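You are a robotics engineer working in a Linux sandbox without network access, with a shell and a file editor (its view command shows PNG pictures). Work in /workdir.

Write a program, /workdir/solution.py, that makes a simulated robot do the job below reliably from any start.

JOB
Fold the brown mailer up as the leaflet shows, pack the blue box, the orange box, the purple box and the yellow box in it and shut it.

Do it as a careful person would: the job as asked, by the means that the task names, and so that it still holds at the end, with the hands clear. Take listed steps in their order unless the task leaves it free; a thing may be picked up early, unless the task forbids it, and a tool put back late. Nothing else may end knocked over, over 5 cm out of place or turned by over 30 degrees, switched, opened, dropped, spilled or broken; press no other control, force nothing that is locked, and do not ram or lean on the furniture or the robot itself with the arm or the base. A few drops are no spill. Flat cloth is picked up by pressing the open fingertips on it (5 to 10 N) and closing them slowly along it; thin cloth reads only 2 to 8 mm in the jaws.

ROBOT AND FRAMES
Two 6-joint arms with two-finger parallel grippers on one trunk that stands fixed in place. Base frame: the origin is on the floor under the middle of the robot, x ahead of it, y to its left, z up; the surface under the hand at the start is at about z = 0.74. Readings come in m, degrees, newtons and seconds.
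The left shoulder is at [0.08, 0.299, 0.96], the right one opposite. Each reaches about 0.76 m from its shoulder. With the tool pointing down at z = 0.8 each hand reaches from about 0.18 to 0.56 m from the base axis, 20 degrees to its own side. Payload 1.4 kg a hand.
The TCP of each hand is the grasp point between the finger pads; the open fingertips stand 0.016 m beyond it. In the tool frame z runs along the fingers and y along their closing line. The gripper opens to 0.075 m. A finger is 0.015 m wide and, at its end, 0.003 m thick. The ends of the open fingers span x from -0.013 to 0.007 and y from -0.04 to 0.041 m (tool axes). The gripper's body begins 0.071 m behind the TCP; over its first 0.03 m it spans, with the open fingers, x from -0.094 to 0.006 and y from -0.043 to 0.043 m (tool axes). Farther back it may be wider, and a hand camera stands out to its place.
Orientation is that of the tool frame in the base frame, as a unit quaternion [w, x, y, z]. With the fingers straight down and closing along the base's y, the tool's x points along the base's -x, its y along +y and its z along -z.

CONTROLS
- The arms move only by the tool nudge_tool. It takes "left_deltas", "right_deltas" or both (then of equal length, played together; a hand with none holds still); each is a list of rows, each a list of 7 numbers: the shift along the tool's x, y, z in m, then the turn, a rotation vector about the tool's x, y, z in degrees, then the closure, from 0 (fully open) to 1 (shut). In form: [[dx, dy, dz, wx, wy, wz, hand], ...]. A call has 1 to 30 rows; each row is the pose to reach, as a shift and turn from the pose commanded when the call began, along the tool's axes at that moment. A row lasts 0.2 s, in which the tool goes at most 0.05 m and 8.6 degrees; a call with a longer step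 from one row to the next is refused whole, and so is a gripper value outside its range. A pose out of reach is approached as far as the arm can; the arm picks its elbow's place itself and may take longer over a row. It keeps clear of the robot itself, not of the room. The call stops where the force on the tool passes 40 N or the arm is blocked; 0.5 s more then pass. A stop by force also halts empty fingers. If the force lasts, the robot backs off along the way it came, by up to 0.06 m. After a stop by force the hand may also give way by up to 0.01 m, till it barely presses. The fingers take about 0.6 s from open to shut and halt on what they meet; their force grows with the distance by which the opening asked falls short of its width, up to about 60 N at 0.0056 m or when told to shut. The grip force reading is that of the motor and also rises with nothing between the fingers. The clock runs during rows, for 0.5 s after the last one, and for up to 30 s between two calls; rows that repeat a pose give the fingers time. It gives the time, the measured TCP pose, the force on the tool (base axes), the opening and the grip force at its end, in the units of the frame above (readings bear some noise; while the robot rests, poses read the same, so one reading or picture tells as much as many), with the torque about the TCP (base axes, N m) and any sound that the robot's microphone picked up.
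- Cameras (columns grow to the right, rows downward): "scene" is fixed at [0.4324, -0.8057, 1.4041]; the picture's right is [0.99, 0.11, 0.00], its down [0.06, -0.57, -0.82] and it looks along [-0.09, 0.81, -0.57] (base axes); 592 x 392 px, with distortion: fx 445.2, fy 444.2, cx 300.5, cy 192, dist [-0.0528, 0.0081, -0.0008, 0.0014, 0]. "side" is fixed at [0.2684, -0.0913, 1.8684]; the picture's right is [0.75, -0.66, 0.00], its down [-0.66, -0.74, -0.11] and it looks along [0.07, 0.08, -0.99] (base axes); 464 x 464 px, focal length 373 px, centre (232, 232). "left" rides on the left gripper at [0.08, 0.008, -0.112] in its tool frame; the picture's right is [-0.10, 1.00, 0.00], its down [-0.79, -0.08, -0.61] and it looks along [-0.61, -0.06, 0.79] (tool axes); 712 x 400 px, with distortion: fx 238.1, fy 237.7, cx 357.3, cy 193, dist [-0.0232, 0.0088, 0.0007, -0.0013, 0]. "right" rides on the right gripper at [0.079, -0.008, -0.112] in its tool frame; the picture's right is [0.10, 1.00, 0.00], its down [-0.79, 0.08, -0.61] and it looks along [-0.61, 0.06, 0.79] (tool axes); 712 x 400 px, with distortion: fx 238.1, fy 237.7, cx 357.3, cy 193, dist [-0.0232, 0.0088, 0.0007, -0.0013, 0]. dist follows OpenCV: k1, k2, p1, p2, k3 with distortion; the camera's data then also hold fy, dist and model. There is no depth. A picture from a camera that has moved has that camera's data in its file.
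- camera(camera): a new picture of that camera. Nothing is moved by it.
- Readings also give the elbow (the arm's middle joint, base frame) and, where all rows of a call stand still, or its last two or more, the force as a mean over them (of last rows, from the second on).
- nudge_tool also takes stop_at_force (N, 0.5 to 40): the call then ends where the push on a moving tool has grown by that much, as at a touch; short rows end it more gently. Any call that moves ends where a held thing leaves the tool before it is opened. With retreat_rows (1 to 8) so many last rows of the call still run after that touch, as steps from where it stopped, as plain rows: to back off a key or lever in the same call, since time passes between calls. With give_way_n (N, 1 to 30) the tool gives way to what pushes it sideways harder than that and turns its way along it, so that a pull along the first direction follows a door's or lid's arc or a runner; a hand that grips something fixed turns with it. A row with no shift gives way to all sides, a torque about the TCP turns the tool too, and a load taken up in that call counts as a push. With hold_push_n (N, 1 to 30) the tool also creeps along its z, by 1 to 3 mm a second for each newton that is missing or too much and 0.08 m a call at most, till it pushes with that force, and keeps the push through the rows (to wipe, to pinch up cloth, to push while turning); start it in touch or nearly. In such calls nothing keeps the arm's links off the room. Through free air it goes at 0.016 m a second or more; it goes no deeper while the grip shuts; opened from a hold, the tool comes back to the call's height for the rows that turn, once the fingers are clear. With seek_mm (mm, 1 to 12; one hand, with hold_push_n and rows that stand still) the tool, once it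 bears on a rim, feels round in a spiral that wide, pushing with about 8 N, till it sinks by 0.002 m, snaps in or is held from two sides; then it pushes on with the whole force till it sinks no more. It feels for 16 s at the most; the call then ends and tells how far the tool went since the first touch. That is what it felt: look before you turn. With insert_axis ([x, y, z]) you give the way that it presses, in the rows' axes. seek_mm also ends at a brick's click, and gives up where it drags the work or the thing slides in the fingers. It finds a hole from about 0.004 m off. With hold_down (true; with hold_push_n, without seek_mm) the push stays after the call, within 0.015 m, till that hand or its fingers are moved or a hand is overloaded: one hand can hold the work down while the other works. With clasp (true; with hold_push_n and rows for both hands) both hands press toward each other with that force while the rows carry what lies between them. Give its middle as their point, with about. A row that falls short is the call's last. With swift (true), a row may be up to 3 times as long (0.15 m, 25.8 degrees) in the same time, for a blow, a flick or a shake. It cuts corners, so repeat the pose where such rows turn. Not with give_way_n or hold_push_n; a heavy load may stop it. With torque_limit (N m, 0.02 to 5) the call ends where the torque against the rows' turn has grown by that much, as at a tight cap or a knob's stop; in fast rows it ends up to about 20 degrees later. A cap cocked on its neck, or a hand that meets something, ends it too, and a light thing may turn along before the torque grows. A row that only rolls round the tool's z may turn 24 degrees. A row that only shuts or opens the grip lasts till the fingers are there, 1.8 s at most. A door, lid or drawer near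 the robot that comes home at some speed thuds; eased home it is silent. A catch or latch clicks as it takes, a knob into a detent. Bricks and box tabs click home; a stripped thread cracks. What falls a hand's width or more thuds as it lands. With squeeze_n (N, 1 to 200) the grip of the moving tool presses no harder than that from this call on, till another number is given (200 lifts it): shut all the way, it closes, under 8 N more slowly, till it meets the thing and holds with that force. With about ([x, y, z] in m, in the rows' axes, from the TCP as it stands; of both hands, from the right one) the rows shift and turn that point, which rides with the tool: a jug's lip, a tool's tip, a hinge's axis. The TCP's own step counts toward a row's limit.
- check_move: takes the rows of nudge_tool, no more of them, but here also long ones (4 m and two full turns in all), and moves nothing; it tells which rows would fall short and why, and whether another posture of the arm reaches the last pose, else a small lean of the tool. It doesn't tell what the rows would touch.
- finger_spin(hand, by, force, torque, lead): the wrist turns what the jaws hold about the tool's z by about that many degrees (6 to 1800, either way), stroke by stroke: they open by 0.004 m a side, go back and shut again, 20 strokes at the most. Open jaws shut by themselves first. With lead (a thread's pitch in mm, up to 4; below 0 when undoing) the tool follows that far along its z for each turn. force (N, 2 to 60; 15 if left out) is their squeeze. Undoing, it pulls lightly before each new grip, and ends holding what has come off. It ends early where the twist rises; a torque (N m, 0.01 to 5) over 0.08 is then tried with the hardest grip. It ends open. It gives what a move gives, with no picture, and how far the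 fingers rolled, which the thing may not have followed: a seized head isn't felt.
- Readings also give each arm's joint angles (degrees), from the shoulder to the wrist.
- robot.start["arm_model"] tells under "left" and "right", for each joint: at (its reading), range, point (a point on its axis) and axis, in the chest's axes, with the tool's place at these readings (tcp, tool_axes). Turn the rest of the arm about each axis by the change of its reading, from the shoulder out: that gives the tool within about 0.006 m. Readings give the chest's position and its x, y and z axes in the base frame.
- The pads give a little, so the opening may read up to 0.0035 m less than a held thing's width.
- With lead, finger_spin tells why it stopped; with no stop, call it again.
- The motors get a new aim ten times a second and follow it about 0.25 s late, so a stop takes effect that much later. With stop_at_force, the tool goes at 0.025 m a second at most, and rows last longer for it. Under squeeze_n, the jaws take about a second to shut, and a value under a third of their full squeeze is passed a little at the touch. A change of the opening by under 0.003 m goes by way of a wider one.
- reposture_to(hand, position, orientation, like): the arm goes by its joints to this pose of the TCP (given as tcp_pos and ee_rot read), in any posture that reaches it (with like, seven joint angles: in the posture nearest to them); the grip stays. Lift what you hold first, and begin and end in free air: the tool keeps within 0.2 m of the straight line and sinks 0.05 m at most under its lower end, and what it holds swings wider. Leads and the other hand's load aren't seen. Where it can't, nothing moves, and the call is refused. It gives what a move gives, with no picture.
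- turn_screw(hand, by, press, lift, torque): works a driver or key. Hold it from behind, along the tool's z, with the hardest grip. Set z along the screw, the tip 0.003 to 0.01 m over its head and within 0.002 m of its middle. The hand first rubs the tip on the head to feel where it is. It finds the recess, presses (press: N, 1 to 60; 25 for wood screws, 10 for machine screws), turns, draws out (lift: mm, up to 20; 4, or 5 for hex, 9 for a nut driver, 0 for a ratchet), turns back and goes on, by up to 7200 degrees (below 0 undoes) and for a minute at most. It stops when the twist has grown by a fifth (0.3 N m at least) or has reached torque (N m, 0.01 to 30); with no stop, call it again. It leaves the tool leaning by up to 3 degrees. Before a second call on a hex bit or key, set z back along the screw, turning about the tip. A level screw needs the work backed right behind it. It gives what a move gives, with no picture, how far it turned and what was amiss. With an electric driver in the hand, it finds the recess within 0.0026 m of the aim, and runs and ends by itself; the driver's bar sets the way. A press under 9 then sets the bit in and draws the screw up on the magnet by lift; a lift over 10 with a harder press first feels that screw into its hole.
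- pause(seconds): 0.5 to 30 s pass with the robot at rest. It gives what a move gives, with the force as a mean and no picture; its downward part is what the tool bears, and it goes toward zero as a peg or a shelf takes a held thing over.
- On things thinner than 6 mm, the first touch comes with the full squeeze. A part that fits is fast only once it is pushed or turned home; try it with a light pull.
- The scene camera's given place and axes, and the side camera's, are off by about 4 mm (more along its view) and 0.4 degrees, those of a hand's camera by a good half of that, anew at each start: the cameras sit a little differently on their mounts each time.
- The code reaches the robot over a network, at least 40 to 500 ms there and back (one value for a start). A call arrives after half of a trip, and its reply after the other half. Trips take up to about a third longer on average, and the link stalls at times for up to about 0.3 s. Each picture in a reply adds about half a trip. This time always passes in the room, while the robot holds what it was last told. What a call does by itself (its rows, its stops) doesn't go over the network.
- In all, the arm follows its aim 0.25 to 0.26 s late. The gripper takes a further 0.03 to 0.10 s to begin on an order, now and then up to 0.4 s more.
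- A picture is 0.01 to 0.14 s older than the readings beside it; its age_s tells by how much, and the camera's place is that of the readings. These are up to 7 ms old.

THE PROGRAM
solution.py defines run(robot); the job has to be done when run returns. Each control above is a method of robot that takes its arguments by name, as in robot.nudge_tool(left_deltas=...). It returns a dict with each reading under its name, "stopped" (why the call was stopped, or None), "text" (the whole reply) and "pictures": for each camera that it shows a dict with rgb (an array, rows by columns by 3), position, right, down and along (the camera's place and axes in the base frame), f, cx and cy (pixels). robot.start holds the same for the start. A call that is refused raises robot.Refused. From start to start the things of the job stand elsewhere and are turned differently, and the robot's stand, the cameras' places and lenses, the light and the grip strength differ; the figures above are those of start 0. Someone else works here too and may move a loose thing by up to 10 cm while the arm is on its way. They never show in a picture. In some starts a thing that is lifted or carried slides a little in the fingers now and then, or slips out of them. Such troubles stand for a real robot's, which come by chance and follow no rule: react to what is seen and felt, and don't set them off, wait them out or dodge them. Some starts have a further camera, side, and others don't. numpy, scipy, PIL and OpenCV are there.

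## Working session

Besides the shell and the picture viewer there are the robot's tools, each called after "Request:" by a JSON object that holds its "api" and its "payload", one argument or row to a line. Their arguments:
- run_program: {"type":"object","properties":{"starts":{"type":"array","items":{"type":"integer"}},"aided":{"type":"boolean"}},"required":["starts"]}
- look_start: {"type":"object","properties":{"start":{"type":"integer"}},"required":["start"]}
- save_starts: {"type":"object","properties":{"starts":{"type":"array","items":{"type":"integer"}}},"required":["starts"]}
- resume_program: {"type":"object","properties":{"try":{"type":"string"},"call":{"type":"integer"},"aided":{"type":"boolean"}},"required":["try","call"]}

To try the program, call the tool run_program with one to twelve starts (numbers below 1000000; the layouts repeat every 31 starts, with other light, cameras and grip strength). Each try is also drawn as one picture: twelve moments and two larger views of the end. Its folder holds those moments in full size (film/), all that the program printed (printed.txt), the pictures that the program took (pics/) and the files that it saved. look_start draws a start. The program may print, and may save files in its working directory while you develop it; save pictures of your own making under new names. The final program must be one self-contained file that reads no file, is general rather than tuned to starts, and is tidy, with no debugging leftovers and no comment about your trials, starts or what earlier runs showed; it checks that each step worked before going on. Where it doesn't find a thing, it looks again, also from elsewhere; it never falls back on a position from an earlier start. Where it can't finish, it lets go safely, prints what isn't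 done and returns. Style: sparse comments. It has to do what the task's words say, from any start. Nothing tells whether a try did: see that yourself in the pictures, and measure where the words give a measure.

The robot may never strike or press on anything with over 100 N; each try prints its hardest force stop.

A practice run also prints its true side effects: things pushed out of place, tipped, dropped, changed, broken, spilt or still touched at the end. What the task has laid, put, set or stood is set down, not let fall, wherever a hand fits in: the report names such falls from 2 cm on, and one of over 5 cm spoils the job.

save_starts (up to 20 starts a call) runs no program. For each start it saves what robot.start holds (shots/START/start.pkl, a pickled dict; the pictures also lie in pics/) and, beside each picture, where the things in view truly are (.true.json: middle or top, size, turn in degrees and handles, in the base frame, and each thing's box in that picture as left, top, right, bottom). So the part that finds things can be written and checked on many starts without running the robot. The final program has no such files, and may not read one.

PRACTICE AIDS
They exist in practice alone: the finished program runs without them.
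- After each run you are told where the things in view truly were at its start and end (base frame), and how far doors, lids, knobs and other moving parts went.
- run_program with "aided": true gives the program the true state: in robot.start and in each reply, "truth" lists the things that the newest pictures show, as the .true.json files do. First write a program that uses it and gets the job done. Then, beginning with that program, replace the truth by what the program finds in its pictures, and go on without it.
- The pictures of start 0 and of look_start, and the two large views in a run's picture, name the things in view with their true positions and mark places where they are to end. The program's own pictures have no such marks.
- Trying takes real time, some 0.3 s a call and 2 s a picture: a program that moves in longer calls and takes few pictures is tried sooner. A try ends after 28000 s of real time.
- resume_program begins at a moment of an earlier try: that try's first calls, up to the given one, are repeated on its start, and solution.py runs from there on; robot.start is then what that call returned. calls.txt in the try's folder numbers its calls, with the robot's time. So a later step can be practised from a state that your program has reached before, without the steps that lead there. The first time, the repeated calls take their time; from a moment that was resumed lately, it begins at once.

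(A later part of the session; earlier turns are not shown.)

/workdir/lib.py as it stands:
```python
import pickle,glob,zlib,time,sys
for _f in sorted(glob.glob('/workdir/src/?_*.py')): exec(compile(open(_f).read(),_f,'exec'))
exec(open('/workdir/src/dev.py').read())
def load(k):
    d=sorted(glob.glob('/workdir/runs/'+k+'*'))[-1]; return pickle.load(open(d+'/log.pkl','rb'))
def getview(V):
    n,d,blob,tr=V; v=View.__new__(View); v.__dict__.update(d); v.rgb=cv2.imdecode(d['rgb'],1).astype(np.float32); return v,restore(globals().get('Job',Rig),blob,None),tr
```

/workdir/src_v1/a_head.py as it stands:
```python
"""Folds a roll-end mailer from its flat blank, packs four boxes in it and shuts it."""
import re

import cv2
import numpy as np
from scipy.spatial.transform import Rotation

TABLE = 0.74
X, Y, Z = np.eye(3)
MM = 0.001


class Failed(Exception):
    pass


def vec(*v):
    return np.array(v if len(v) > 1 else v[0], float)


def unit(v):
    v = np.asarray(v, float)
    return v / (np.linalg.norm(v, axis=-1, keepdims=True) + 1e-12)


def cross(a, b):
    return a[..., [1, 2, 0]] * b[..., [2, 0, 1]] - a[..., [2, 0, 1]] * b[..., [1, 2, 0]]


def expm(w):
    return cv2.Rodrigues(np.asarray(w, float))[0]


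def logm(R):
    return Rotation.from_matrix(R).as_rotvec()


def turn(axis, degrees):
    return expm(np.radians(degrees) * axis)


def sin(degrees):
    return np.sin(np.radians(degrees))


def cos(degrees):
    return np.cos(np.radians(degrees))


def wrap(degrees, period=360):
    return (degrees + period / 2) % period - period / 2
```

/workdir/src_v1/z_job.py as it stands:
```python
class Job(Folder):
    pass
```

```bash
cd /workdir && cat src/z_job.py && cat src/e_rig.py
```

```text
# ---------------------------------------------------------------- the job

CALIBRATION = [(0.37, 0.13, 0.12, -80, 0, 10), (0.41, 0.11, 0.08, 0, 25), (0.42, 0.11, 0.08, 45, 18, -18),
               (0.39, 0.09, 0.06, -80, 10, 42), (0.41, 0.13, 0.07, -45, 30)]


class Job(Packer):
    def find_blank(self, views):
        pose, score = locate_blank(views)
        self.belief.reset(self.belief.part["pose"], pose, [0.012, 0.012, 0.06])
        return self.belief.absorb(views)

    def follow_blank(self, views):
        """Fits the flat blank where it was; finds it anew if it has been moved."""
        x, P = self.belief.x.copy(), self.belief.P.copy()
        if self.belief.absorb(views) < 0.45:
            self.belief.x, self.belief.P = x, P
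            self.find_blank(views + self.views(*[name for name in self.fixed if name not in [v.name for v in views]]))

    def survey(self):
        """Finds everything; the blank's outline, seen from many postures, also calibrates arms and cameras."""
        pairs, gaps = [], []
        self.anchor()
        for stand in SURVEY:
            self.both(lambda s: [above(s, *stand)])
            pairs.append(self.views(-1, 1, *([] if pairs else self.fixed)))
            gaps.append([arm.gap for arm in self.arm.values()])
        for i in (0, 1):
            self.belief.see_fingers([views[i] for views in pairs], [gap[i] for gap in gaps])
        self.find_blank(pairs[0])
        for views in pairs[1:]:
            self.follow_blank(views)
        wide, close = sum(pairs, []), []
        for stand in CALIBRATION:
            self.both(lambda s: [above(s, *stand, gap=0)])
            close += self.views(-1, 1)
            self.follow_blank(close[-2:])
        for view in wide + close:
            self.belief.seat(view)
        self.leaflet = find_leaflet([view for view in wide + close if view.name in HANDS])
        for name in self.spot(BOXES, wide):
            self.search(name)

    def make_room(self):
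        for name in sorted(BOXES, key=lambda name: -abs(self.boxes[name][1])):
            for _ in range(4):
                if abs(self.boxes[name][1]) > 0.42 and 0.3 < self.boxes[name][0] < 0.51:
                    break
                self.both(lambda s: [self.aside(s)])
                self.park(self.pick(name), name)

    def square_blank(self):
        """Slides the blank in front of the robot, lid away, short of the leaflet."""
        far = min(self.leaflet[abs(self.leaflet[:, 1]) < 0.09, 0], default=1)
        goal = vec(np.clip(far - 0.275, 0.32, 0.392) + MIDDLE[1], 0, 0)
        nearest = min(0.3, 0.04 + self.belief.shape().place(EDGE_OWNER, EDGE_POINT)[:, 0].min())
        for _ in range(10):
            self.both(lambda s: [above(s, 0.37, 0.2, 0.15, -75, 5)])
            self.find_blank(self.views(-1, 1, *self.fixed))
            shift = (goal - self.belief.shape().place(0, MIDDLE)) * [1, 1, 0]
            if abs(shift[0]) < 0.007 and abs(shift[1]) < 0.015 and abs(self.skew()) < 3:
                return
            twist = -self.skew()
            if abs(twist) > 45:
                shift[0] += min(0, far - 0.25 - goal[0])
                twist -= 20 * np.sign(twist)
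            tries = (self.cage(a * shift, b * twist, nearest) for b in np.linspace(1, 0, 11) for a in (1, 0.5))
            ways = next(filter(None, tries), None)
            if not ways:
                break
            self.drag(ways)
        raise Failed("the blank would not slide into place")

    def fit(self, views, *creases):
        """Fits the mailer to pictures; gives the angles of these creases, whatever was expected of them."""
        belief, fits = self.belief, []
        silhouette = Silhouette(views, belief)
        belief.loosen(8, 3)
        x, P = belief.x, belief.P
        for moved in (False, True):
            belief.x, belief.P = x.copy(), P.copy()
            if moved:
                silhouette.relocate()
            silhouette.seesaw()
            for i, name in enumerate(creases):
                silhouette.gauge(name, creases[i + 1:])
            fits.append((belief.absorb(views), moved, belief.x, belief.P))
            if fits[-1][0] > 0.65:
                break
        self.agreement, _, belief.x, belief.P = max(fits)
        return [belief.angle(name) for name in creases]

    def observe(self, *creases):
        views = []
        for stand in (self.lookout, self.hover):
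            self.both(lambda s: [self.hover(s), stand(s)])
            views += self.views(-1, 1)
            self.anchor()
        return self.fit(views, *creases)

    def expect(self, spread, angles):
        for name, angle in angles.items():
            self.belief.expect(name, angle, spread)

    def attempt(self, move, *arguments):
        try:
            move(*arguments)
        except Failed:
            self.let_go()

    def insist(self, creases, fold, *arguments):
        """Repeats a fold till the pictures show it. Each crease has its usual and its least angle."""
        for _ in range(4):
            self.attempt(fold, *arguments)
            self.expect(5, {name: usual for name, (usual, _) in creases.items()})
            self.observe(*[name for name, (_, least) in creases.items() if least])
            short = [name for name, (_, least) in creases.items() if least and self.belief.angle(name) < least]
            if not short:
                return
        raise Failed(f"the crease {short[0]} does not stay folded")

    def place_at(self, x, slack=0.008):
        for _ in range(3):
            at, y, _ = self.belief["pose"]
            if abs(at - x) > slack or abs(y) > 0.025 or abs(self.skew()) > 4:
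                self.attempt(self.carry, x)
                self.observe()

    def make_handles(self):
        for s in (1, -1):
            self.expect(3, {("inner", s): 3})
            self.insist({("top", s): (49, 35)}, self.raise_inner, s)

    def raise_walls(self):
        self.expect(4, {("top", 1): 56, ("top", -1): 56, ("inner", 1): 6, ("inner", -1): 6})
        self.insist({"front": (33, 12), "back": (14, 7)}, self.break_walls)
        self.insist({"back": (31, 24)}, self.lift_lid)
        self.place_at(0.395, 0.015)
        self.insist({"back": (82, 72), ("back ear", 1): (-44, -90), ("back ear", -1): (-44, -90), "lid": (0, None),
                     ("top", 1): (50, None)}, self.fold_back)
        self.expect(4, {("top", 1): 55})
        self.place_at(0.418)
        self.insist({"front": (96, 88), ("front ear", 1): (-44, -90), ("front ear", -1): (-44, -90)}, self.fold_front)

    def tuck_ears(self, s):
        self.brace(-s)
        for name in ("back ear", "front ear"):
            if self.belief.angle((name, s)) < 70:
                self.fold_ear(s, name)
        self.unpin(-s)

    def fold_ears(self):
        for s in (1, -1):
            self.place_at(0.402)
            self.insist({("front ear", s): (86, 70), ("back ear", s): (86, 70), "front": (84, None), "back": (85, None)},
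                        self.tuck_ears, s)
        self.insist({"front": (92, 80), "back": (92, 80)}, self.square_walls)

    def close_side(self, s):
        self.pin_base(-s, 40)
        curled = self.belief.angle(("inner", s)) + self.belief.angle(("top", s)) > 85
        if not curled and self.belief.angle(("outer", s)) < 30:
            self.raise_outer(s)
        self.heard = ""
        self.roll_side(s, curled)
        if self.heard.count("click") == 1:
            self.press_side(s)
        self.unpin(-s)

    def roll_sides(self):
        for s in (-1, 1):
            self.insist({("outer", s): (90, 80), ("top", s): (82, None), ("inner", s): (98, -90),
                         "front": (91, None), "back": (90, None)}, self.close_side, s)
            self.expect(1, {("outer", s): 89.6, ("top", s): 82, ("inner", s): 98,
                            ("front ear", s): 90, ("back ear", s): 90})

    def fold_lid(self):
        for s in (1, -1):
            self.insist({("wing", s): (90, 75), "lid": (0, None)}, self.fold_wing, s)
        self.insist({"back": (84, None), "lid": (-20, -90), "flap": (68, 50)}, self.fold_flap, -1)

    def stow(self, name):
        s = self.pick(name)
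        held = self.arm[s].pose().opened(0)
        lean = -np.degrees(np.arcsin(held.R[2, 0]))
        if not suits_packing(s, held.R) or self.arm[s].gap > BOXES[name][0][1] + 8:
            return self.park(s, name)
        middle = (box_centre(name, self.boxes[name]) - held.p) @ held.R
        self.go(s, held.shifted(0.045 * Z), self.at(s, 230, -15, self.local(held.p)[2] + 45, 0, lean), step=18)
        if self.holds(s, name):
            self.fit(self.views(-s, *self.fixed))
            if self.lower_in(s, name, *self.in_hand(s, name, vec(middle[0], middle[2], lean))):
                return self.boxes.pop(name)
        if self.holds(s, name):
            self.go(s, held.shifted(0.045 * Z), step=18)
            self.set_down(s, held, 14)
        self.observe()

    def pack(self):
        for name in SLOTS:
            for _ in range(5):
                if name in self.boxes:
                    self.stow(name)
                    self.both(lambda s: [self.hover(s)], squeeze_n=200)
            if name in self.boxes:
                raise Failed(f"the {name} box would not go in")
        self.observe()

    def close_lid(self):
        self.pin_wall(1)
        if self.lid_rise() > 70:
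            self.lower_lid(-1)
        self.tuck_flap(-1)
        self.press_lid(-1)
        self.unpin(1)

    def shut(self):
        self.insist({"back": (90, None), "lid": (90, 80), "flap": (89, None)}, self.close_lid)
# ---------------------------------------------------------------- moving

OPEN = 75.0
SIDE_NAME = {-1: "left", 1: "right"}


class Pose:
    """Place of the fingertips' middle, the tool's axes, the opening in mm and the push that the tool exerts."""

    def __init__(self, p, R, gap=0.0, push=np.zeros(6)):
        self.p, self.R, self.gap, self.push = p, R, gap, push

    def toward(self, other, share):
        return Pose(self.p + share * (other.p - self.p), self.R @ expm(share * logm(self.R.T @ other.R)),
                    self.gap + share * (other.gap - self.gap), self.push + share * (other.push - self.push))

    def shifted(self, by):
        return Pose(self.p + by, self.R, self.gap)

    def turned(self, point, axis, degrees):
        R = turn(axis, degrees)
        return Pose(point + R @ (self.p - point), R @ self.R, self.gap)

    def opened(self, gap):
        return Pose(self.p, self.R, gap)


def attitude(camera, lean=0.0, tilt=0.0):
    """Fingers down, the camera at a bearing; the hand leans toward it and tilts to the left of it."""
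    return turn(Z, camera) @ turn(X, -tilt) @ turn(Y, lean) @ np.diag([1.0, -1, -1])


def above(s, x, y, height, camera=-90.0, lean=0.0, tilt=0.0, gap=OPEN):
    """A pose over the table, written for the right side and mirrored by s; y counts outward."""
    return Pose(vec(x, -s * y, TABLE + height), attitude(s * (camera - 90), lean, s * tilt), gap)


class Arm:
    def __init__(self, name, belief, reply):
        self.name, self.belief, self.chain = name, belief, belief.chains[name]
        self.read(reply)
        self.adopt()

    def read(self, reply):
        self.q = np.radians(reply[self.name + "_joint angles"])[self.chain.used]
        self.gap = reply[self.name + "_finger_gap"] / MM
        self.force = vec(reply[self.name + "_contact_force"])

    def adopt(self):
        """Takes the present pose as the commanded one."""
        self.aim, self.sent, self.way = self.q, self.q, np.zeros(6)
        self.goal, self.unsure = self.pose(), True

    def slack(self):
        return np.clip((self.sent - self.q) / DRAG * 1.5, -1, 1)

    def pose(self):
        lag = self.sent - self.q
        flex = SAG * STIFFNESS * (lag - np.clip(lag, -DRAG, DRAG))
        q = self.q + self.belief.joint_error(self.name, self.q) - PLAY * self.slack() - flex
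        p, R = self.chain.fk(q)[:2]
        return Pose(p + self.belief.offset(self.name, R), R, self.gap)

    def solve(self, pose, seed):
        error = self.belief.joint_error(self.name, seed)
        low, high = self.chain.low + np.radians([2, 2, 28, 2, 2, 2]), self.chain.high - np.radians([2, 2, 6, 2, 2, 2])
        q, miss = self.chain.ik(pose.p - self.belief.offset(self.name, pose.R), pose.R, seed + error,
                                low + error, high + error)
        return q - error, miss

    def compliance(self):
        p, _, axes, points = self.chain.fk(self.aim)
        J = cross(axes, p - points)
        return J.T * (1 / STIFFNESS + SAG) @ J

    def lead(self, push):
        """Joint offsets that make the push, short of the lag at which the arm counts as blocked."""
        if not push.any():
            return 0
        lag = np.linalg.norm(self.compliance() @ push[:3]) / MM
        return self.chain.yielding(self.aim, push) / max(1, lag / (42 + 3.2 * np.linalg.norm(push[:3])))

    def rows_between(self, a, b, step, swing):
        give = self.compliance() @ (b.push - a.push)[:3]
        return (max(np.linalg.norm(b.p - a.p) / MM / step, np.degrees(np.linalg.norm(logm(a.R.T @ b.R))) / swing)
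                + np.linalg.norm(give) / 0.012)

    def rows(self, poses):
        """Rows for nudge_tool that lead each joint by as much as friction and push hold it back."""
        p0, R0 = p, R = self.chain.fk(self.sent)[:2]
        rows, self.miss = [], 0
        for pose in poses:
            q, miss = self.solve(pose, self.aim)
            self.miss = max(self.miss, miss)
            self.way = np.clip(self.way + (q - self.aim) / np.radians(0.2), -1, 1)
            self.aim, self.goal = q, pose
            wanted = q + (DRAG + PLAY) * self.way + self.lead(pose.push)
            p1, R1 = self.chain.fk(wanted)[:2]
            length = max(np.linalg.norm(p1 - p) / 0.046, np.linalg.norm(logm(R.T @ R1)) / 0.145, 1)
            self.sent = self.sent + (wanted - self.sent) / length
            p, R = self.chain.fk(self.sent)[:2]
            row = np.r_[R0.T @ (p - R @ TIP - p0 + R0 @ TIP), np.degrees(logm(R0.T @ R)),
                        np.clip(1 - pose.gap / OPEN, 0, 1)]
            rows.append([float(value) for value in row])
        return rows


class Rig:
    """The two arms and the cameras. Side -1 is the left, +1 the right."""

    def __init__(self, robot):
        self.robot = robot
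        start = robot.start
        self.belief = Belief({hand: Chain(start["arm_model"][hand], vec(start["chest position"]),
                                          start["chest axes"]) for hand in HANDS})
        self.arm = {s: Arm(name, self.belief, start) for s, name in SIDE_NAME.items()}
        self.fixed = [name for name in ("scene", "side") if name in start["pictures"]]
        self.heard = ""

    def view(self, name, picture=None):
        name = SIDE_NAME.get(name, name)
        picture = picture or self.robot.camera(camera=name)["pictures"][name]
        for arm in self.arm.values():
            if arm.name == name:
                return View(name, picture, arm.q, arm.slack())
        return View(name, picture)

    def views(self, *names):
        views = [self.view(name) for name in names]
        for view in views:
            self.belief.seat(view)
        return views

    def look(self, *names):
        return self.belief.absorb(self.views(*names))

    def plan(self, ways, step, swing):
        paths = {s: [self.arm[s].goal] for s in ways}
        for i in range(max(map(len, ways.values()))):
            legs = {s: (paths[s][-1], way[min(i, len(way) - 1)]) for s, way in ways.items()}
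            count = int(max(self.arm[s].rows_between(*legs[s], step, swing) for s in legs)) + 1
            for s, (a, b) in legs.items():
                paths[s] += [a.toward(b, (k + 1) / count) for k in range(count)]
        for s, path in paths.items():
            q = self.arm[s].aim
            for pose in path:
                q, miss = self.arm[s].solve(pose, q)
                if miss > 0.025:
                    raise Failed("a pose was out of reach")
        return {s: path[1:] for s, path in paths.items()}

    def move(self, ways, step=30.0, swing=6.0, wait=0, **options):
        """Leads the hands together through their poses, by up to step mm and swing degrees a row."""
        paths = {s: path + path[-1:] * wait for s, path in self.plan(ways, step, swing).items()}
        slips = 0
        while any(paths.values()):
            rows = {SIDE_NAME[s] + "_deltas": self.arm[s].rows(path[:30]) for s, path in paths.items()}
            reply = self.robot.nudge_tool(**rows, **options)
            self.heard += reply["text"]
            for arm in self.arm.values():
                arm.read(reply)
            if not (reply["stopped"] or "as far as the arm can" in reply["text"]):
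                paths = {s: path[30:] for s, path in paths.items()}
                continue
            slip = re.search(r"stopped in row (\d+).*left the tool", reply["text"])
            row = int(slip[1]) - 1 if slip else 0
            rest = {s: paths[s][row:] if s in paths else [arm.goal] for s, arm in self.arm.items()}
            for arm in self.arm.values():
                arm.adopt()
            slips += 1
            if not slip or slips > 4:
                raise Failed(reply["stopped"] or "a pose was out of reach")
            paths = self.plan(rest, step, swing)

    def anchor(self):
        """A stop leaves the commanded poses known only roughly; in free air this sets them anew."""
        for arm in self.arm.values():
            if arm.unsure:
                p, R = arm.chain.fk(arm.sent)[:2]
                arm.read(self.robot.reposture_to(
                    hand=arm.name, position=(p - R @ TIP).tolist(),
                    orientation=np.roll(Rotation.from_matrix(R).as_quat(), 1).tolist(),
                    like=np.degrees(np.insert(arm.sent, 2, 0)).tolist()))
                arm.unsure = False

    def go(self, s, *poses, **options):
        self.move({s: poses}, **options)

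    def both(self, way, **options):
        self.move({s: way(s) for s in self.arm}, **options)

    def at(self, s, u, v, w, camera, lean=0.0, tilt=0.0, gap=0.0, finger=0, push=(0, 0, 0)):
        """A pose in the mailer's frame (mm, degrees), written for the right side and mirrored by s.

        With finger 1 the point is the tip of the finger that a positive tilt lowers, with -1 the other's."""
        x, y, yaw = self.belief["pose"]
        frame = expm(Z * yaw)
        R = frame @ attitude(90 + s * (camera - 90), lean, s * tilt)
        lever, force = -R[:, 1] * s * finger * gap / 2 * MM, frame @ (vec(push) * [s, 1, 1])
        return Pose(vec(x, y, TABLE) + frame @ vec(s * u, v, w) * MM - lever, R, gap,
                    np.r_[force, cross(lever, force)])

    def crease(self, name):
        shape, i = self.belief.shape(), INDEX[name]
        return shape.place(i, PIVOT[i]), shape.direct(i, AXIS[i])

    def local(self, p):
        x, y, yaw = self.belief["pose"]
        return expm(Z * yaw).T @ (p - vec(x, y, TABLE)) / MM

    def fingertip(self, s, finger=1):
        pose = self.arm[s].pose()
        return self.local(pose.p - s * finger * pose.R[:, 1] * pose.gap / 2 * MM) * [s, 1, 1]
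```

```bash
cd /workdir && cat src/dev.py exp/common.py exp/j3.py build.py all fl
```

```text
import sys, pickle, time, base64, traceback, zlib
np.set_printoptions(precision=1, suppress=True, linewidth=220)
SHORT = {'front wall':'F','back wall':'B','lid':'L','tuck flap':'T'}
for _s in ('left','right'):
    for _a,_b in (('front ear','fe'),('back ear','be'),('outer wall','o'),('wall top','t'),('inner wall','i'),('lid wing','w')): SHORT[_s+' '+_a]=_s[0]+_b
KNOWN=('time_s','tcp_pos','ee_rot','contact_force','wrist_torque','finger_gap','finger_force','joint angles','elbow','chest','joints allow')
FING={}; BIAS=vec(.0025,-.0018,0)
class Dev:
    def __init__(s, robot):
        s.r=robot; s.start=robot.start; s.Refused=robot.Refused; s.n=0; s.log=[]; s.marks={}; s.rig=None; s.out=open('dev.txt','w'); s.truth=robot.start.get('truth',[]); s.views=[]; s.t0=time.time(); s.T={}; s.m0=99; s.A0={}; s.keep=s.out
        s.take(robot.start)
    def take(s,r):
        s.truth=r.get('truth',[])
        for t in s.truth: s.T[t['name']]=t
        s.A={SHORT[t['name'][13:]]:t['now'] for t in s.truth if 'now' in t}
        M=s.T.get('brown mailer')
        if M and M['tilt']<4:
            ev=turn(Z,M['yaw'])[:,1]
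            for t in s.truth:
                k=SHORT.get(t['name'][13:],'')
                if k[1:] in('fe','be','w'):
                    a=vec(t['axis'])*(1 if k[0]=='l' else -1); g=np.degrees(np.arctan2(a[2],a@ev))
                    s.A.setdefault({'fe':'F','be':'B','w':'BL'}[k[1:]],((-g if k[1]=='f' else g)+60)%360-60)
    def say(s,*a): print(' '.join(map(str,a)).replace('-0 ','0 ').replace('-0)','0)'),file=s.out,flush=True)
    def tr(s):
        ch={k:v for k,v in sorted(s.A.items()) if abs(v-s.A0.get(k,0))>1.5}; s.A0.update(ch); o=' '.join('%s%.0f'%kv for kv in ch.items())
        for t in s.truth:
            if t['name']=='brown mailer' and s.rig is not None:
                m=np.r_[s.rig.local(vec(t["centre"])+BIAS),wrap(t['yaw']-np.degrees(s.rig.belief['pose'][2]))]
                if abs(m-getattr(s,'m0',99)).max()>1.6: s.m0=m; o='M(%.0f %.0f %.0f y%.0f)%s '%(*m,' tilt%s'%t['tilt'] if t.get('tilt') else '')+o
        return o
    def __getattr__(s,name):
        f=getattr(s.r,name)
        def call(**kw):
            r=f(**kw); s.n+=1; s.take(r); known()
            s.log.append((s.n,name,kw,{k:v for k,v in r.items() if k!='pictures'},{k:(a.sent,a.aim) for k,a in s.rig.arm.items()},s.rig.belief.x.copy()))
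            if name=='nudge_tool':
                o='%d'%s.n
                for k,a in s.rig.arm.items():
                    a.read(r)
                    if a.name+'_deltas' in kw:
                        P=a.pose(); k2=FING.get(k,0)*-k; g=s.rig.local(a.goal.p+k2*a.goal.R[:,1]*a.goal.gap/2*MM); p=s.rig.local(P.p+k2*P.R[:,1]*P.gap/2*MM); F=s.rig.local(a.force*MM)-s.rig.local(0*X)
                        o+=' %s(%.0f %.0f %.1f)e(%.0f %.0f %.0f)F(%.0f %.0f %.0f)g%.0f'%(a.name[0].upper(),*p,*(p-g),*F,a.gap)
                o+=''.join(' MISS%.0f'%(a.miss*1000) for a in s.rig.arm.values() if a.name+'_deltas' in kw and a.miss>.002)
                ex=[l for l in r['text'].split('\n') if not any(k in l.split(':')[0] for k in KNOWN+('mean force',))]
                s.say(o,s.tr(),*ex)
            return r
        return call
    def mark(s,name):
        s.marks[name]=(s.n,dump(s.rig)); s.say('== mark',name,s.n,'real %.0f'%(time.time()-s.t0))
def plain(o):
    if isinstance(o,(Belief,Chain,Arm,Pose)): return ('@'+type(o).__name__,plain({k:v for k,v in o.__dict__.items() if not(isinstance(o,Arm) and k in('belief','chain'))}))
    if isinstance(o,dict): return {k:plain(v) for k,v in o.items()}
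    return o
def unplain(o):
    if isinstance(o,tuple) and o and isinstance(o[0],str) and o[0][0]=='@':
        c=globals()[o[0][1:]]; x=c.__new__(c); x.__dict__.update(unplain(o[1])); return x
    if isinstance(o,dict): return {k:unplain(v) for k,v in o.items()}
    return o
def dump(rig): return zlib.compress(pickle.dumps(plain({k:v for k,v in rig.__dict__.items() if k not in('robot','heard')})))
def restore(cls,blob,robot):
    rig=cls.__new__(cls); rig.__dict__.update(unplain(pickle.loads(zlib.decompress(blob)))); rig.robot=robot; rig.heard=''
    for a in rig.arm.values(): a.belief=rig.belief; a.chain=rig.belief.chains[a.name]
    return rig
def nm(n): return {'front':'F','back':'B','lid':'L','flap':'T'}.get(n,n) if isinstance(n,str) else 'lr'[n[1]>0]+''.join(w[0] for w in n[0].split())
def est(B): return ' '.join('%s%.0f(%.0f)'%(nm(n),B.angle(n),B.spread(n)) for n in NAMES if abs(B.angle(n))>1)
_view=Rig.view
def view(self,name,picture=None):
    v=_view(self,name,picture); d=dict(v.__dict__); d['rgb']=cv2.imencode('.png',v.rgb.astype(np.uint8))[1]
    D.views.append((D.n,d,dump(self),D.truth)); D.say('   pic#%d'%(len(D.views)-1),v.name,D.tr()); return v
Rig.view=view
_at=Rig.at
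def at(self,s,u,v,w,camera,lean=0,tilt=0,gap=0,finger=0,push=(0,0,0)):
    FING[s]=finger; return _at(self,s,u,v,w,camera,lean,tilt,gap,finger,push)
Rig.at=at
def dev_run(robot,cls,body,state=None):
    global D
    D=Dev(robot)
    if state:
        D.n,D.rig=min([(n,restore(cls,b,D)) for n,b in pickle.loads(base64.b64decode(state))],key=lambda t:sum(abs(a.q-np.radians(robot.start[a.name+'_joint angles'])[a.chain.used]).sum() for a in t[1].arm.values()))
    else: D.rig=cls(D)
    try: body(D.rig)
    except Exception as e: D.out=D.keep; D.say('EXC',repr(e),[(f.name,f.lineno) for f in traceback.extract_tb(e.__traceback__)][1:])
    D.mark('end'); pickle.dump((D.log,D.marks,D.views),open('log.pkl','wb'))
KN={}
def known():
    for k,v in D.A.items(): KN[k]=v
def instrument(*names):
    def wrapm(n):
        f=getattr(Job,n)
        def g(self,*a,**k):
            out=D.out; D.out=D.full; print('--',n,*a,file=D.full)
            try: res=f(self,*a,**k)
            finally:
                D.out=D.keep; ch={k:v for k,v in sorted(KN.items()) if abs(v-LASTA.get(k,0))>2 and k!='BL'}; LASTA.update(ch)
                if n!='observe': D.say(D.n,n,*[x*1000 if isinstance(x,np.ndarray) else '%.0f'%x if isinstance(x,float) else x for x in a if not isinstance(x,dict)],merr(self) if n!='park' else '',' '.join('%s%.0f'%kv for kv in ch.items()))
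            if n=='observe': D.say('  |%d#%d %.2f'%(D.n,len(D.views)-1,self.agreement),' '.join('%s%+.0f'%(nm(p),self.belief.angle(p)-KN.get(nm(p),0)) for p in NAMES[1:] if abs(self.belief.angle(p)-KN.get(nm(p),0))>5)); D.marks[str(D.n)]=(D.n,dump(self))
            D.out=out; return res
        setattr(Job,n,g)
    D.full=open('full.txt','a'); globals()['LASTA']={}
    for n in names: wrapm(n)
def merr(r):
    t=D.T.get('brown mailer')
    return 'M(%.0f %.0f %.0f)'%(*r.local(vec(t['centre']))[:2],wrap(t['yaw']-np.degrees(r.belief['pose'][2]))) if t else ''
def berr(r):
    return ' '.join('%s(%.0f %.0f %.0f)'%(k[0],*(b[:2]-D.T[k+' box']['centre'][:2])*1000,wrap(b[2]-D.T[k+' box']['yaw'],180)) for k,b in r.boxes.items() if k+' box' in D.T)
Arm.unsure=True
def mv(s,*p,**k):
    D.rig.go(s,*p,**k)
def mv2(f,**k):
    D.rig.both(f,**k)
def calib(r):
    if D.n: return
    B=r.belief
    V=[r.view(n,p) for n,p in r.robot.start['pictures'].items()]
    B.x[:3]=locate_blank([v for v in V if v.name in r.fixed])[0]
    for v in V: B.absorb(v)
    for a in [(130,-20,120,-80,0,10),(110,20,70,0,25),(110,30,80,45,18,-18),(90,0,50,-80,10,42),(130,20,60,-45,30)]:
        r.move({s:[r.at(s,*a)] for s in(-1,1)}); D.say(r.look(-1),r.look(1))
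    D.say([np.degrees(B[h,'zero']) for h in HANDS],[B[h,'mount']*1000 for h in HANDS])
    D.mark('calib')
def now(n): return D.T['brown mailer '+n]['now'] if D.T else 0
def mute(): D.keep=D.out; D.out=open('full.txt','a')
def loud(*a): print(*a,file=getattr(D,'keep',None),flush=True)
def pin(r,s,u,v,N=18,cam=0,lean=35,gap=65):
    h=lambda w,N=0: r.at(s,u,v,w,cam,lean,0,gap,push=(0,0,-N))
    mv(s,h(40),h(12)); mv(s,h(3),h(6,N),step=4)
def unpin(r,s,up=40):
    g=r.arm[s].goal; mv(s,g.shifted(0*Z),g.shifted(up*MM*Z),step=15)
def fix(r,o=(.0025,-.0018)):
    if D.T: t=D.T['brown mailer']; r.belief.x[:3]=t['centre'][0]+o[0],t['centre'][1]+o[1],np.radians(t["yaw"]-.2)
def snap(r,name,*who):
    r.move({s:[r.hover(s)] for s in who or(-1,1)}); mute()
    for n in(-1,1,'scene'): r.view(n)
    D.out=D.keep; D.mark(name)
def full():
    D.m0=99; return D.tr()+' '.join('%s%.0f'%kv for kv in sorted(getattr(D,'A0',{}).items()) if abs(kv[1]-LAST.get(kv[0],0))>2 and not LAST.update([kv]))
LAST={}
def boxed(r):
    E=r.belief.expect
    for n in NAMES[1:]:
        if n not in('lid','flap') and n[0]!='wing': E(n,90,2)
def q(f,*a,**k): mute(); f(*a,**k); D.out=D.keep; D.A0={}; D.m0=99; D.say(f.__name__,*a,D.tr())
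STOP="shut"
STAGES=['survey','make_room','square_blank','make_handles','raise_walls','fold_ears','roll_sides','fold_lid','pack','shut']
def body(r):
    instrument('survey','drag','rake','raise_inner','observe','break_walls','lift_lid','fold_back','carry','fold_front','tuck_ears','square_walls','raise_outer','roll_side','press_side','fold_wing','fold_flap','lower_lid','tuck_flap','press_lid')
    def hook(n,post):
        f=getattr(Job,n)
        def g(self,*a):
            res=f(self,*a); print(D.n,n,post(res,*a),file=D.keep,flush=True); return res
        setattr(Job,n,g)
    def tb(name): return vec(D.T[name+' box']['centre'])
    def inh(res,s,name,g):
        P=r.arm[s].pose(); return '%s seen %s %.0f guess %s true %s'%(name,res[0]*1000,res[1],g*[1000,1000,1],(tb(name)-P.p)@P.R*1000) if D.T else ''
    def low(res,s,name,*a):
        if not D.T: return res
        M=D.T['brown mailer']; return '%s %s yaw %.0f'%(res,(tb(name)-vec(M['centre']))@turn(Z,M['yaw'])*1000,wrap(D.T[name+' box']['yaw']-M['yaw'],180))
    hook('in_hand',inh); hook('lower_in',low); hook('let_go',lambda res:str(sys.exc_info()[1])[:70]); hook('search',lambda res,n:n)
    for n in STAGES[getattr(r,'stage',0):]:
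        D.out=D.full; getattr(r,n)(); D.out=D.keep; r.stage=STAGES.index(n)+1; D.mark(n)
        if n==STOP: break
import sys,glob,pickle,base64
exp=sys.argv[1]
src=''.join(open(f).read() for f in sorted(glob.glob('src/?_*.py')))
if exp=='final':
    open('solution.py','w').write(src.rstrip()+'\n');sys.exit()
state=None
if len(sys.argv)>2:
    ms=[]
    for p,k in zip(sys.argv[2::2],sys.argv[3::2]):
      for d in glob.glob('runs/'+p+('' if 'start' in p else '*')):
        m=pickle.load(open(d+'/log.pkl','rb'))[1].get(k)
        if m: ms.append(m); print(d,'call',m[0])
    state=base64.b64encode(pickle.dumps(ms)).decode()
src+=open('src/dev.py').read()+open('exp/common.py').read()+open(f'exp/{exp}.py').read()+f'\ndef run(robot):\n    dev_run(robot,globals().get("Job",Rig),body,{state!r})\n'
compile(src,'solution.py','exec');open('solution.py','w').write(src)
#!/bin/bash
p=${3:+runs/$3}; p=${p:-$(ls -d runs/* | tail -1 | cut -c1-8)}; for d in ${p}*; do echo "### $d"; grep -v '^   pic\|^[0-9]* [LR](\|^== mark' $d/dev.txt | sed -z 's/ *\n  |/ |/g' | tail -${1:-100} | cut -c1-${2:-170}; done; date +%T
#!/bin/bash
# fl run from to
d=$(ls -d runs/${1}* | tail -1); awk -v a=$2 -v b=$3 '$1+0>=a && $1+0<=b' $d/full.txt | cut -c1-${4:-170}
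```

```bash
cd /workdir && cat src/c_model.py && sed -n 1,57p src/a_head.py && ls runs | tail -30
```

```text
# ---------------------------------------------------------------- mailer model
# The mailer's frame, in mm: x to its right, y toward its lid, z up from the table.

CARD = 3.0
HALF_DEPTH, HALF_WIDTH, HEIGHT, LID = 56.5, 103.2, 55.0, 109.8


def mirrored(half):
    return half + [(-u, v) for u, v in half[::-1]]


def cut_panels():
    """name: (parent, point of its crease, axis of its crease, outline when flat)"""
    panels = {
        "base": (None, (0, 56.5), -X, mirrored([(103.2, -56.5), (103.2, 56.5)])),
        "front": ("base", (0, -56.5), -X, mirrored(
            [(4, -101), (9, -105), (11, -111.5), (101, -111.5), (101, -56.5)])),
        "back": ("base", (0, 56.5), X, mirrored([(101, 56.5), (101, 111.5)])),
        "lid": ("back", (0, 111.5), X, mirrored([(93, 111.5), (93, 221.3)])),
        "flap": ("lid", (0, 221.3), X, mirrored(
            [(87.5, 221.3), (87.5, 250), (86, 257.5), (82, 263.6), (76, 267.7), (68.5, 269.2)])),
    }
    ear = [(100, 59.3), (149, 59.3), (152, 62.3), (152, 93.7), (127.5, 107.6), (100, 109.3)]
    for s in (-1, 1):
        for name, parent, u, outline in (
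                ("front ear", "front", 100, [(u, -v) for u, v in ear[::-1]]),
                ("back ear", "back", 100, ear),
                ("outer", "base", 103.2, [(103.2, -57.5), (158.3, -57.5), (158.3, 57.5), (103.2, 57.5)]),
                ("top", ("outer", s), 158.3, [(158.3, -53.3), (165.2, -53.3), (165.2, 53.3), (158.3, 53.3)]),
                ("inner", ("top", s), 165.2, [(165.2, -53.3), (218, -50.2), (218, 50.2), (165.2, 53.3)]),
                ("wing", "lid", 91.8, [(91.8, 114), (103, 117), (113, 124), (122, 134), (130, 146),
                                       (138, 160), (138, 197.5), (91.8, 214)])):
            panels[name, s] = (parent, (s * u, 0), -s * Y, [(s * u, v) for u, v in outline][::s])
    return panels


PANELS = cut_panels()
NAMES = list(PANELS)
INDEX = {name: i for i, name in enumerate(NAMES)}
PARENT = [INDEX.get(panel[0], -1) for panel in PANELS.values()]
PIVOT = vec([(*panel[1], CARD / 2) for panel in PANELS.values()]) * MM
AXIS = vec([panel[2] for panel in PANELS.values()])
OUTLINE = [vec(panel[3]) for panel in PANELS.values()]


def carried_by():
    carried = np.eye(len(NAMES), dtype=bool)
    for i in range(1, len(NAMES)):
        carried[i] |= carried[PARENT[i]]
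    return carried


def panel_masks():
    masks = np.zeros((len(NAMES), 600, 600), np.uint8)
    for mask, outline in zip(masks, OUTLINE):
        cv2.fillPoly(mask, [np.round((outline + 300) * 8).astype(np.int32)], 1, shift=3)
    return masks.astype(bool)


def edge_points(step=4):
    owner, points, outward = [], [], []
    for i, outline in enumerate(OUTLINE):
        for a, b in zip(outline, np.roll(outline, -1, 0)):
            count = int(np.linalg.norm(b - a) / step)
            for p in [a + (b - a) * (k + 0.5) / count for k in range(count)]:
                if not (abs(p[0]) > 217 and 16 < abs(p[1]) < 43):
                    owner.append(i)
                    points.append((*p, CARD / 2))
                    outward.append(unit([b[1] - a[1], a[0] - b[0], 0]))
    return np.array(owner), vec(points) * MM, vec(outward)


CARRIED = carried_by()
MASKS = panel_masks()
EDGE_OWNER, EDGE_POINT, EDGE_OUT = edge_points()
EDGE_CUT = ~MASKS.any(0)[tuple((EDGE_POINT / MM + 1.3 * EDGE_OUT + 300.5).astype(int).T[1::-1])]


class Shape:
    """The panels' places for a pose (x, y, yaw) and crease angles in radians."""

    def __init__(self, pose, angles):
        self.R, self.t = np.empty((len(NAMES), 3, 3)), np.empty((len(NAMES), 3))
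        for i, parent in enumerate(PARENT):
            R, t = (self.R[parent], self.t[parent]) if i else (expm(Z * pose[2]), vec(pose[0], pose[1], TABLE))
            self.R[i] = R @ expm(AXIS[i] * angles[i])
            self.t[i] = t + (R - self.R[i]) @ PIVOT[i]

    def place(self, owner, points):
        return self.direct(owner, points) + self.t[owner]

    def direct(self, owner, directions):
        return np.einsum("...ij,...j->...i", self.R[owner], directions)

    def corners(self, i):
        return self.place(i, np.c_[OUTLINE[i], np.full(len(OUTLINE[i]), CARD / 2)] * MM)

    def cast(self, origin, rays, panels=slice(None)):
        """Distance along each ray to each panel; infinite where it misses."""
        o = np.einsum("kji,kj->ki", self.R[panels], origin - self.t[panels])[:, None]
        d = rays @ self.R[panels]
        reach = (CARD / 2 * MM - o[..., 2]) / (d[..., 2] + 1e-12)
        uv = np.clip((o[..., :2] + reach[..., None] * d[..., :2]) / MM + 300.5, 0, 599).astype(int)
        hit = MASKS[np.arange(len(NAMES))[panels, None], uv[..., 1], uv[..., 0]]
        return np.where(hit & (reach > 0), reach, np.inf)


"""Folds a roll-end mailer from its flat blank, packs four boxes in it and shuts it."""
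import re
from contextlib import suppress

import cv2
import numpy as np
from scipy.ndimage import map_coordinates
from scipy.optimize import minimize
from scipy.spatial.distance import cdist
from scipy.spatial.transform import Rotation

TABLE = 0.74
X, Y, Z = np.eye(3)
MM = 0.001


class Failed(Exception):
    pass


def vec(*v):
    return np.array(v if len(v) > 1 else v[0], float)


def unit(v):
    v = np.asarray(v, float)
    return v / (np.linalg.norm(v, axis=-1, keepdims=True) + 1e-12)


def cross(a, b):
    return a[..., [1, 2, 0]] * b[..., [2, 0, 1]] - a[..., [2, 0, 1]] * b[..., [1, 2, 0]]


def expm(w):
    return cv2.Rodrigues(np.asarray(w, float))[0]


def logm(R):
    return Rotation.from_matrix(R).as_rotvec()


def turn(axis, degrees):
    return expm(np.radians(degrees) * axis)


def sin(degrees):
    return np.sin(np.radians(degrees))


def cos(degrees):
    return np.cos(np.radians(degrees))


def wrap(degrees, period=360):
    return (degrees + period / 2) % period - period / 2


074_start16
075_start14
075_start16
075_start20
075_start28
075_start30
075_start4
076_start16
077_start14
077_start20
077_start28
077_start4
078_start14
078_start20
078_start28
078_start4
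079_start14
080_start14
081_start14
082_start14
083_start14
084_start14
085_start20
085_start23
085_start4
085_start7
086_start20
087_start20
088_start20
089_start20
```

```bash
cd /workdir && ./fl 088 312 335 220; echo; ./fl 089 312 335 220
```

```text
313 R(41 -4 15.5)e(1 -1 2)F(0 1 1)g30 M(6 9 1 y-1) 
314 R(39 -5 9.6)e(-1 -2 4)F(1 1 7)g30 
315 R(39 -6 9.3)e(-1 -3 3)F(0 -1 16)g30 
316 L(-175 12 21.4)e(1 1 -1)F(0 0 2)g70 
317 L(-159 6 21.8)e(0 0 0)F(-1 1 1)g2 li11 lo3 lt75
318 L(-106 5 74.5)e(-2 -1 -3)F(-5 0 -2)g2 B91 lbe89 lfe89 li-2 lo85 lt8
320 L(-142 4 58.0)e(1 -2 -3)F(0 -3 0)g2 lbe87 li6 lo45 lt39
321 L(-143 6 108.9)e(0 0 -2)F(0 0 -2)g50 lt36
322 L(-170 4 72.7)e(0 0 -2)F(0 0 1)g50 
323 L(-70 4 42.4)e(-4 0 -3)F(1 2 3)g50 lbe89 li56 lo84 lt74
324 L(-76 1 25.5)e(6 -3 -2)F(-1 -3 2)g28 li76 lo88 lt78
325 L(-95 2 26.3)e(5 -2 -2)F(3 0 -1)g9 li111 lo90 lt69
326 L(-95 2 26.3)e(5 -2 -2)F(2 1 -1)g9 
327 L(-93 2 25.7)e(7 -2 2)F(3 -1 16)g9 
328 L(-95 2 25.7)e(5 -2 8)F(-2 -5 9)g9 
329 L(-84 2 81.5)e(1 -2 -3)F(-1 -1 -2)g30 lbe87 lfe88 li66 lo52 lt38
330 L(-98 0 69.8)e(0 0 2)F(1 1 2)g0 BL89
331 L(-97 -1 58.6)e(1 -1 -1)F(1 2 7)g0 lbe86 li76 lo46 lt47
332 L(-97 -1 57.4)e(1 -1 -3)F(1 2 19)g0 
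333 L(-101 -2 81.9)e(-3 -2 -3)F(0 -1 -4)g0 li66 lt38
334 R(40 -3 83.8)e(0 0 -2)F(1 -1 -2)g30 
335 L(-161 -10 164.8)e(-1 0 0)F(0 -5 -1)g75 R(160 -11 164.1)e(0 -1 -1)F(0 -4 -2)g75 

313 R(41 -5 15.8)e(1 -2 2)F(-1 1 2)g30 M(6 9 1 y-1) B91 BL92 F92 li8 lt58 rbe87 rfe87 rt58
314 R(40 -5 9.2)e(0 -2 3)F(1 0 6)g30 
315 R(42 -4 9.5)e(2 -1 3)F(-1 1 15)g30 
316 L(-176 11 20.7)e(1 0 -1)F(0 1 3)g70 lbe86 lfe87
317 L(-159 7 21.7)e(1 1 0)F(-2 0 2)g2 li11 lo3 lt75
318 L(-108 6 73.6)e(2 0 -3)F(-4 -1 -1)g2 lbe89 lfe89 li-1 lo80 lt20
320 L(-140 7 58.6)e(3 1 -2)F(3 1 -2)g2 lbe87 li6 lo46 lt44
321 L(-143 4 107.5)e(0 -2 -3)F(-1 0 -3)g50 lo43
322 L(-173 4 72.4)e(-3 0 -3)F(0 1 1)g50 
323 L(-70 13 56.7)e(-4 9 12)F(-3 -3 13)g50 lbe95 lfe92 li70 lo69 lt50
324 L(-65 13 54.5)e(17 9 24)F(-15 -7 16)g40 M(7 9 5 y-1) tilt2 lbe110 lfe89 li126 lo81 lt-6
325 L(-68 15 53.8)e(32 11 21)F(-6 -1 7)g37 lbe108 li128
326 L(-73 16 50.6)e(27 12 18)F(-2 -2 6)g37 M(7 9 1 y-1) lbe106 li116 lt7
327 L(-71 18 45.9)e(29 14 22)F(0 -5 23)g36 BL85 lbe101 li118 lt9
328 L(-93 -17 27.3)e(7 -21 -17)F(4 3 -1)g8 B89 lbe90 li122 lo90 lt57
329 L(-89 -5 25.3)e(5 -9 -8)F(2 1 -3)g14 li118 lt54
330 L(-94 -4 25.5)e(6 -8 -8)F(0 0 0)g8 li122 lt58
331 L(-94 -4 25.5)e(6 -8 -8)F(-1 -1 1)g8 
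332 L(-93 -5 22.7)e(7 -9 -1)F(4 -4 17)g8 li120 lt60
333 L(-93 -6 23.3)e(7 -10 1)F(2 2 2)g8 
334 L(-91 -1 28.0)e(3 -5 -5)F(0 0 -2)g12 lt55
335 L(-93 0 31.0)e(7 -4 -2)F(0 0 1)g8 li123
```

```bash
cd /workdir && cat src/b_chain.py | head -30 && cat dry.py | head -120 && cat exp/d1.py
```

```text
# ---------------------------------------------------------------- arm model

TIP = vec(0, 0, 0.016)
SAG = np.radians([0, 0.07, 0.05, 0.41, 0.55, 0])    # gear flex per N m
PLAY = np.radians([0.18, 0, 0, 0, 0.08, 0.08])     # backlash that gravity doesn't take up
DRAG = np.radians([0.25, 0.55, 0.55, 0.45, 0.42, 0.43])    # lag from friction
STIFFNESS = vec(80, 80, 80, 10, 10, 10)
USUAL_LOAD = vec(0, 9, 5, 0.7, 0, 0)


class Chain:
    """Kinematics of one arm up to the middle of its fingertips."""

    def __init__(self, model, chest, chest_axes):
        C = vec(chest_axes).T
        self.used = [i for i, a in enumerate(model["axis"]) if np.linalg.norm(a) > 0.5]
        self.axis = unit(vec(model["axis"])[self.used] @ C.T)
        self.point = vec(model["point"])[self.used] @ C.T + chest
        self.at = np.radians(model["at"])[self.used]
        self.low, self.high = np.radians(model["range"])[self.used].T
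        self.R = Rotation.from_matrix(C @ vec(model["tool_axes"]).T).as_matrix()
        self.tip = C @ vec(model["tcp"]) + chest + self.R @ TIP

    def fk(self, q):
        R, t = np.eye(3), np.zeros(3)
        axes, points = np.empty((6, 3)), np.empty((6, 3))
        for i, angle in enumerate(q - self.at):
            axes[i], points[i] = R @ self.axis[i], R @ self.point[i] + t
            R = R @ expm(self.axis[i] * angle)
            t = points[i] - R @ self.point[i]
"""dry.py exp [x y yaw] : kinematic dry run of exp body"""
from lib import *
from scipy.spatial import cKDTree
import io
def cyl(a,b,r,n=10,d=.012):
    a,b=vec(a),vec(b);z=unit(b-a);x=unit(np.cross(z,[.3,.5,.81]));y=np.cross(z,x);t=np.linspace(0,2*np.pi,n,endpoint=False)
    ring=np.outer(np.cos(t),x)+np.outer(np.sin(t),y)
    return np.vstack([a+(b-a)*k+r*ring for k in np.linspace(0,1,int(np.linalg.norm(b-a)/d)+2)]+[a+.5*r*ring,b+.5*r*ring])
def hand_pts(gap,s):
    F=[]
    for d in np.arange(0,78,4.):
        lo=-8-.66*d; th=3+.25*d
        for x in np.linspace(lo,7,int((7-lo)/5)+1):
            for k in(-1,1): F+=[(x,k*gap/2,-d),(x,k*(gap/2+th),-d)]
    Bd=[(x,y,z) for x in np.linspace(-94,6,11) for y in np.linspace(-43,43,9) for z in(-87,-101)]
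    o=np.vstack([vec(Bd)*MM,cyl((-.044,0,-.1),(-.044,0,-.21),.03),cyl((-.02,0,-.128),(.088,-s*.008,-.128),.013,6,.008)])
    return vec(F)*MM,o
def arm_pts(ch,q,gap,s):
    p,R,ax,pt=ch.fk(q);F,H=hand_pts(gap,s)
    A=np.vstack([cyl(pt[4]+.01*ax[4],pt[4]-.06*ax[4],.031),cyl(pt[3]-.035*ax[3],pt[3]+.035*ax[3],.033),cyl(pt[3],pt[4]-.03*ax[4],.03),cyl(pt[2],pt[3],.033),cyl(pt[2]-.04*ax[2],pt[2]+.04*ax[2],.04)])
    return F@R.T+p,H@R.T+p,A,cyl(pt[1],pt[2],.035)
def boxd(P,lo,hi): return np.linalg.norm(np.maximum(0,np.maximum(vec(lo)-P,P-vec(hi))),axis=1).min()
import os; VERB=os.environ.get('F')
CO,_v,_u=np.nonzero(MASKS[:,::3,::3]); CP=np.c_[_u*3-300,_v*3-300,0*_u+1.5]*MM
class Fake:
    Refused=RuntimeError
    def __init__(s,n=16):
        s.start=pickle.load(open(f'shots/{n}/start.pkl','rb')); s.rep=dict(s.start); s.n=0; s.T={}; s.A=__import__('collections').defaultdict(lambda:90); s.frames=[]; s.quiet=False; s.out=s.keep=None
    def say(s,*a):
        if not s.quiet: print(*a)
    def mark(s,n): s.say('== mark',n)
    def tr(s): return ''
    def pause(s,**k): return s.rep
    def nudge_tool(s,**kw):
        s.n+=1; r=s.rig; bad=[]; arms={}
        for k,a in r.arm.items():
            rows=kw.get(a.name+'_deltas')
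            if rows:
                d=np.diff(np.vstack([np.zeros(7),rows]),axis=0)
                Rs=[np.eye(3)]+[expm(np.radians(w[3:6])) for w in rows]
                if np.linalg.norm(d[:,:3],axis=1).max()>.05 or max(np.linalg.norm(logm(u.T@v)) for u,v in zip(Rs,Rs[1:]))>.15: bad.append('LONGROW')
                m=max(a.trace,key=lambda t:t[1])
                if m[1]>.001: bad.append('%s MISS %.0f q%s'%(a.name,m[1]*1000,np.degrees(m[0]).round()))
                lim=min(min((t[0]-a.chain.low).min(),(a.chain.high-t[0]).min()) for t in a.trace)
                if lim<.06 and m[1]<=.001: bad.append('%s LIMIT'%a.name)
                ld=np.degrees(a.chain.yielding(a.aim,a.goal.push))
                ld=abs(np.degrees(a.lead(a.goal.push))).max()/(abs(ld).max()+1e-9)
                if 0<ld<.93: bad.append('LEAD%.2f'%ld)
                arms[k]=a.trace; a.trace=[]
                s.rep[a.name+'_joint angles']=np.insert(np.degrees(a.aim),2,0); s.rep[a.name+'_finger_gap']=a.goal.gap*MM
        n=max(map(len,arms.values())); da=dc=dt=9; fr_=0; touch={}; tree=cKDTree(r.belief.shape().place(CO,CP))
        for i in sorted(set(list(range(0,n,3))+[n-1])):
            P={k:arm_pts(a.chain,*( (arms[k][i][0],arms[k][i][2]) if k in arms else (a.sent,a.goal.gap)),k) for k,a in r.arm.items()}
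            da=min(da,cKDTree(np.vstack(P[1])).query(np.vstack(P[-1]),distance_upper_bound=.06)[0].min())
            for k in arms:
                dc=min(dc,boxd(np.vstack(P[k][:3]),(-.08,-.44,.80),(.168,.44,.85))); P[k]=arm_pts(r.arm[k].chain,arms[k][i][3],arms[k][i][2],k)
                for j,lim in((0,float(VERB or 3)*MM),(1,.012),(2,.015)):
                    d,ix=tree.query(P[k][j],distance_upper_bound=lim)
                    for o in set(CO[ix[d<lim]]):
                        if j or VERB: key='LR'[k>0]+'fha'[j]+':'+nm(NAMES[o]); touch[key]=min(touch.get(key,9),d[d<lim][CO[ix[d<lim]]==o].min())
                A_=np.vstack(P[k][:3]); fr_=max(fr_,(A_[:,0]-(A_[:,2]-TABLE)*.55).max())
                dt=min(dt,np.vstack(P[k][1:3])[:,2].min()-TABLE)
        if da<.035: bad.append('arms %.0f'%(da*1000))
        if dc<.035: bad.append('chest %.0f'%(dc*1000))
        if fr_>float(os.environ.get('FAR',9)): bad.append('far %.0f'%(fr_*1000))
        if dt<.015: bad.append('table %.0f'%(dt*1000))
        bad+=['%s %.0f'%(k,v*1000) for k,v in touch.items()]
        s.frames.append((P,r.belief.x.copy()))
        if bad:
            fr=[f for f in traceback.extract_stack() if f.name not in('move','mv','mv2','nudge_tool','go','both')][-1]
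            s.warn=getattr(s,'warn',0)+1
            if s.warn<400: print(s.n,'%s:%d'%(fr.name,fr.lineno),*bad)
        s.rep.update(text='',stopped=None); return s.rep
def _rows(self,poses,f=Arm.rows):
    self.trace=[];sv=self.solve
    def solve(pose,seed):
        q,m=sv(pose,seed); self.trace.append((q+self.chain.yielding(q,pose.push),m,pose.gap,q)); return q,m
    self.solve=solve; o=f(self,poses); del self.solve; return o
Arm.rows=_rows
def draw(r,calls,out='v/a.png'):
    from mont import mont
    ims=[]
    for c in calls:
        P,x=r.robot.frames[c-1]; r.belief.x=x; sh=r.belief.shape()
        L=lambda p:(p-vec(*x[:2],TABLE))@expm(Z*x[2])/MM
        for i,j,oy in((0,1,270),(0,2,370),(1,2,370)):
            im=np.full((400,500,3),255,np.uint8); px=lambda p:np.round(L(p)[:,[i,j]]*[1,-1]+[250,oy]).astype(np.int32)
            for k,col in((-1,(200,100,0)),(1,(0,0,200))):
                for u,v in px(np.vstack(P[k])): cv2.circle(im,(int(u),int(v)),1,col,-1)
            for n,o in enumerate(OUTLINE): cv2.polylines(im,[px(sh.place(n,np.c_[o,0*o[:,0]+1.5]*MM))],True,(0,120,0),1,cv2.LINE_AA)
            cv2.putText(im,str(c),(3,14),0,.5,(0,0,0)); ims.append(im)
    mont(ims,3,.8,out)
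def make(x=.38,y=0,yaw=-90):
    global D
    D=Fake(); r=D.rig=globals().get('Job',Rig)(D); r.belief.x[:3]=(x,y,np.radians(yaw))
    r.look=lambda *a,**k:200; r.view=lambda *a:None
    for s,a in r.arm.items():
        a.q=a.solve(r.at(s,170,0,100,-45,20),a.q)[0]; D.rep[a.name+'_joint angles']=np.insert(np.degrees(a.q),2,0); a.adopt()
    return r
if __name__=='__main__':
    for f in('common',sys.argv[1]): exec(compile(open(f'exp/{f}.py').read(),f,'exec'))
    calib=loud=lambda *a:0
    r=make(*map(float,sys.argv[2:5])); body(r); print(D.n,'calls')
    if sys.argv[5:]: draw(r,list(map(int,sys.argv[5:])))
def body(r):
    def obs(*c):
        for st in(r.lookout,r.hover): r.both(lambda s:[r.hover(s),st(s)])
        return [r.belief.angle(n) for n in c]
    r.observe=obs; r.fit=r.spot=r.views=lambda *a:[]; r.holds=lambda *a:1; r.in_hand=lambda s,n,g:(vec(g[0],0,g[1]),g[2])
    r.boxes={'orange':vec(.365,.45,0),'blue':vec(.485,.45,0),'purple':vec(.365,-.45,30),'yellow':vec(.485,-.45,0)}
    for n in ['make_handles','raise_walls','fold_ears','roll_sides','fold_lid','pack','shut']:
        def rs(s,c): Job.roll_side(r,s,s>0); r.heard='click click'
        r.roll_side=rs; D.warn=0
        getattr(r,n)(); D.mark(n)
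```

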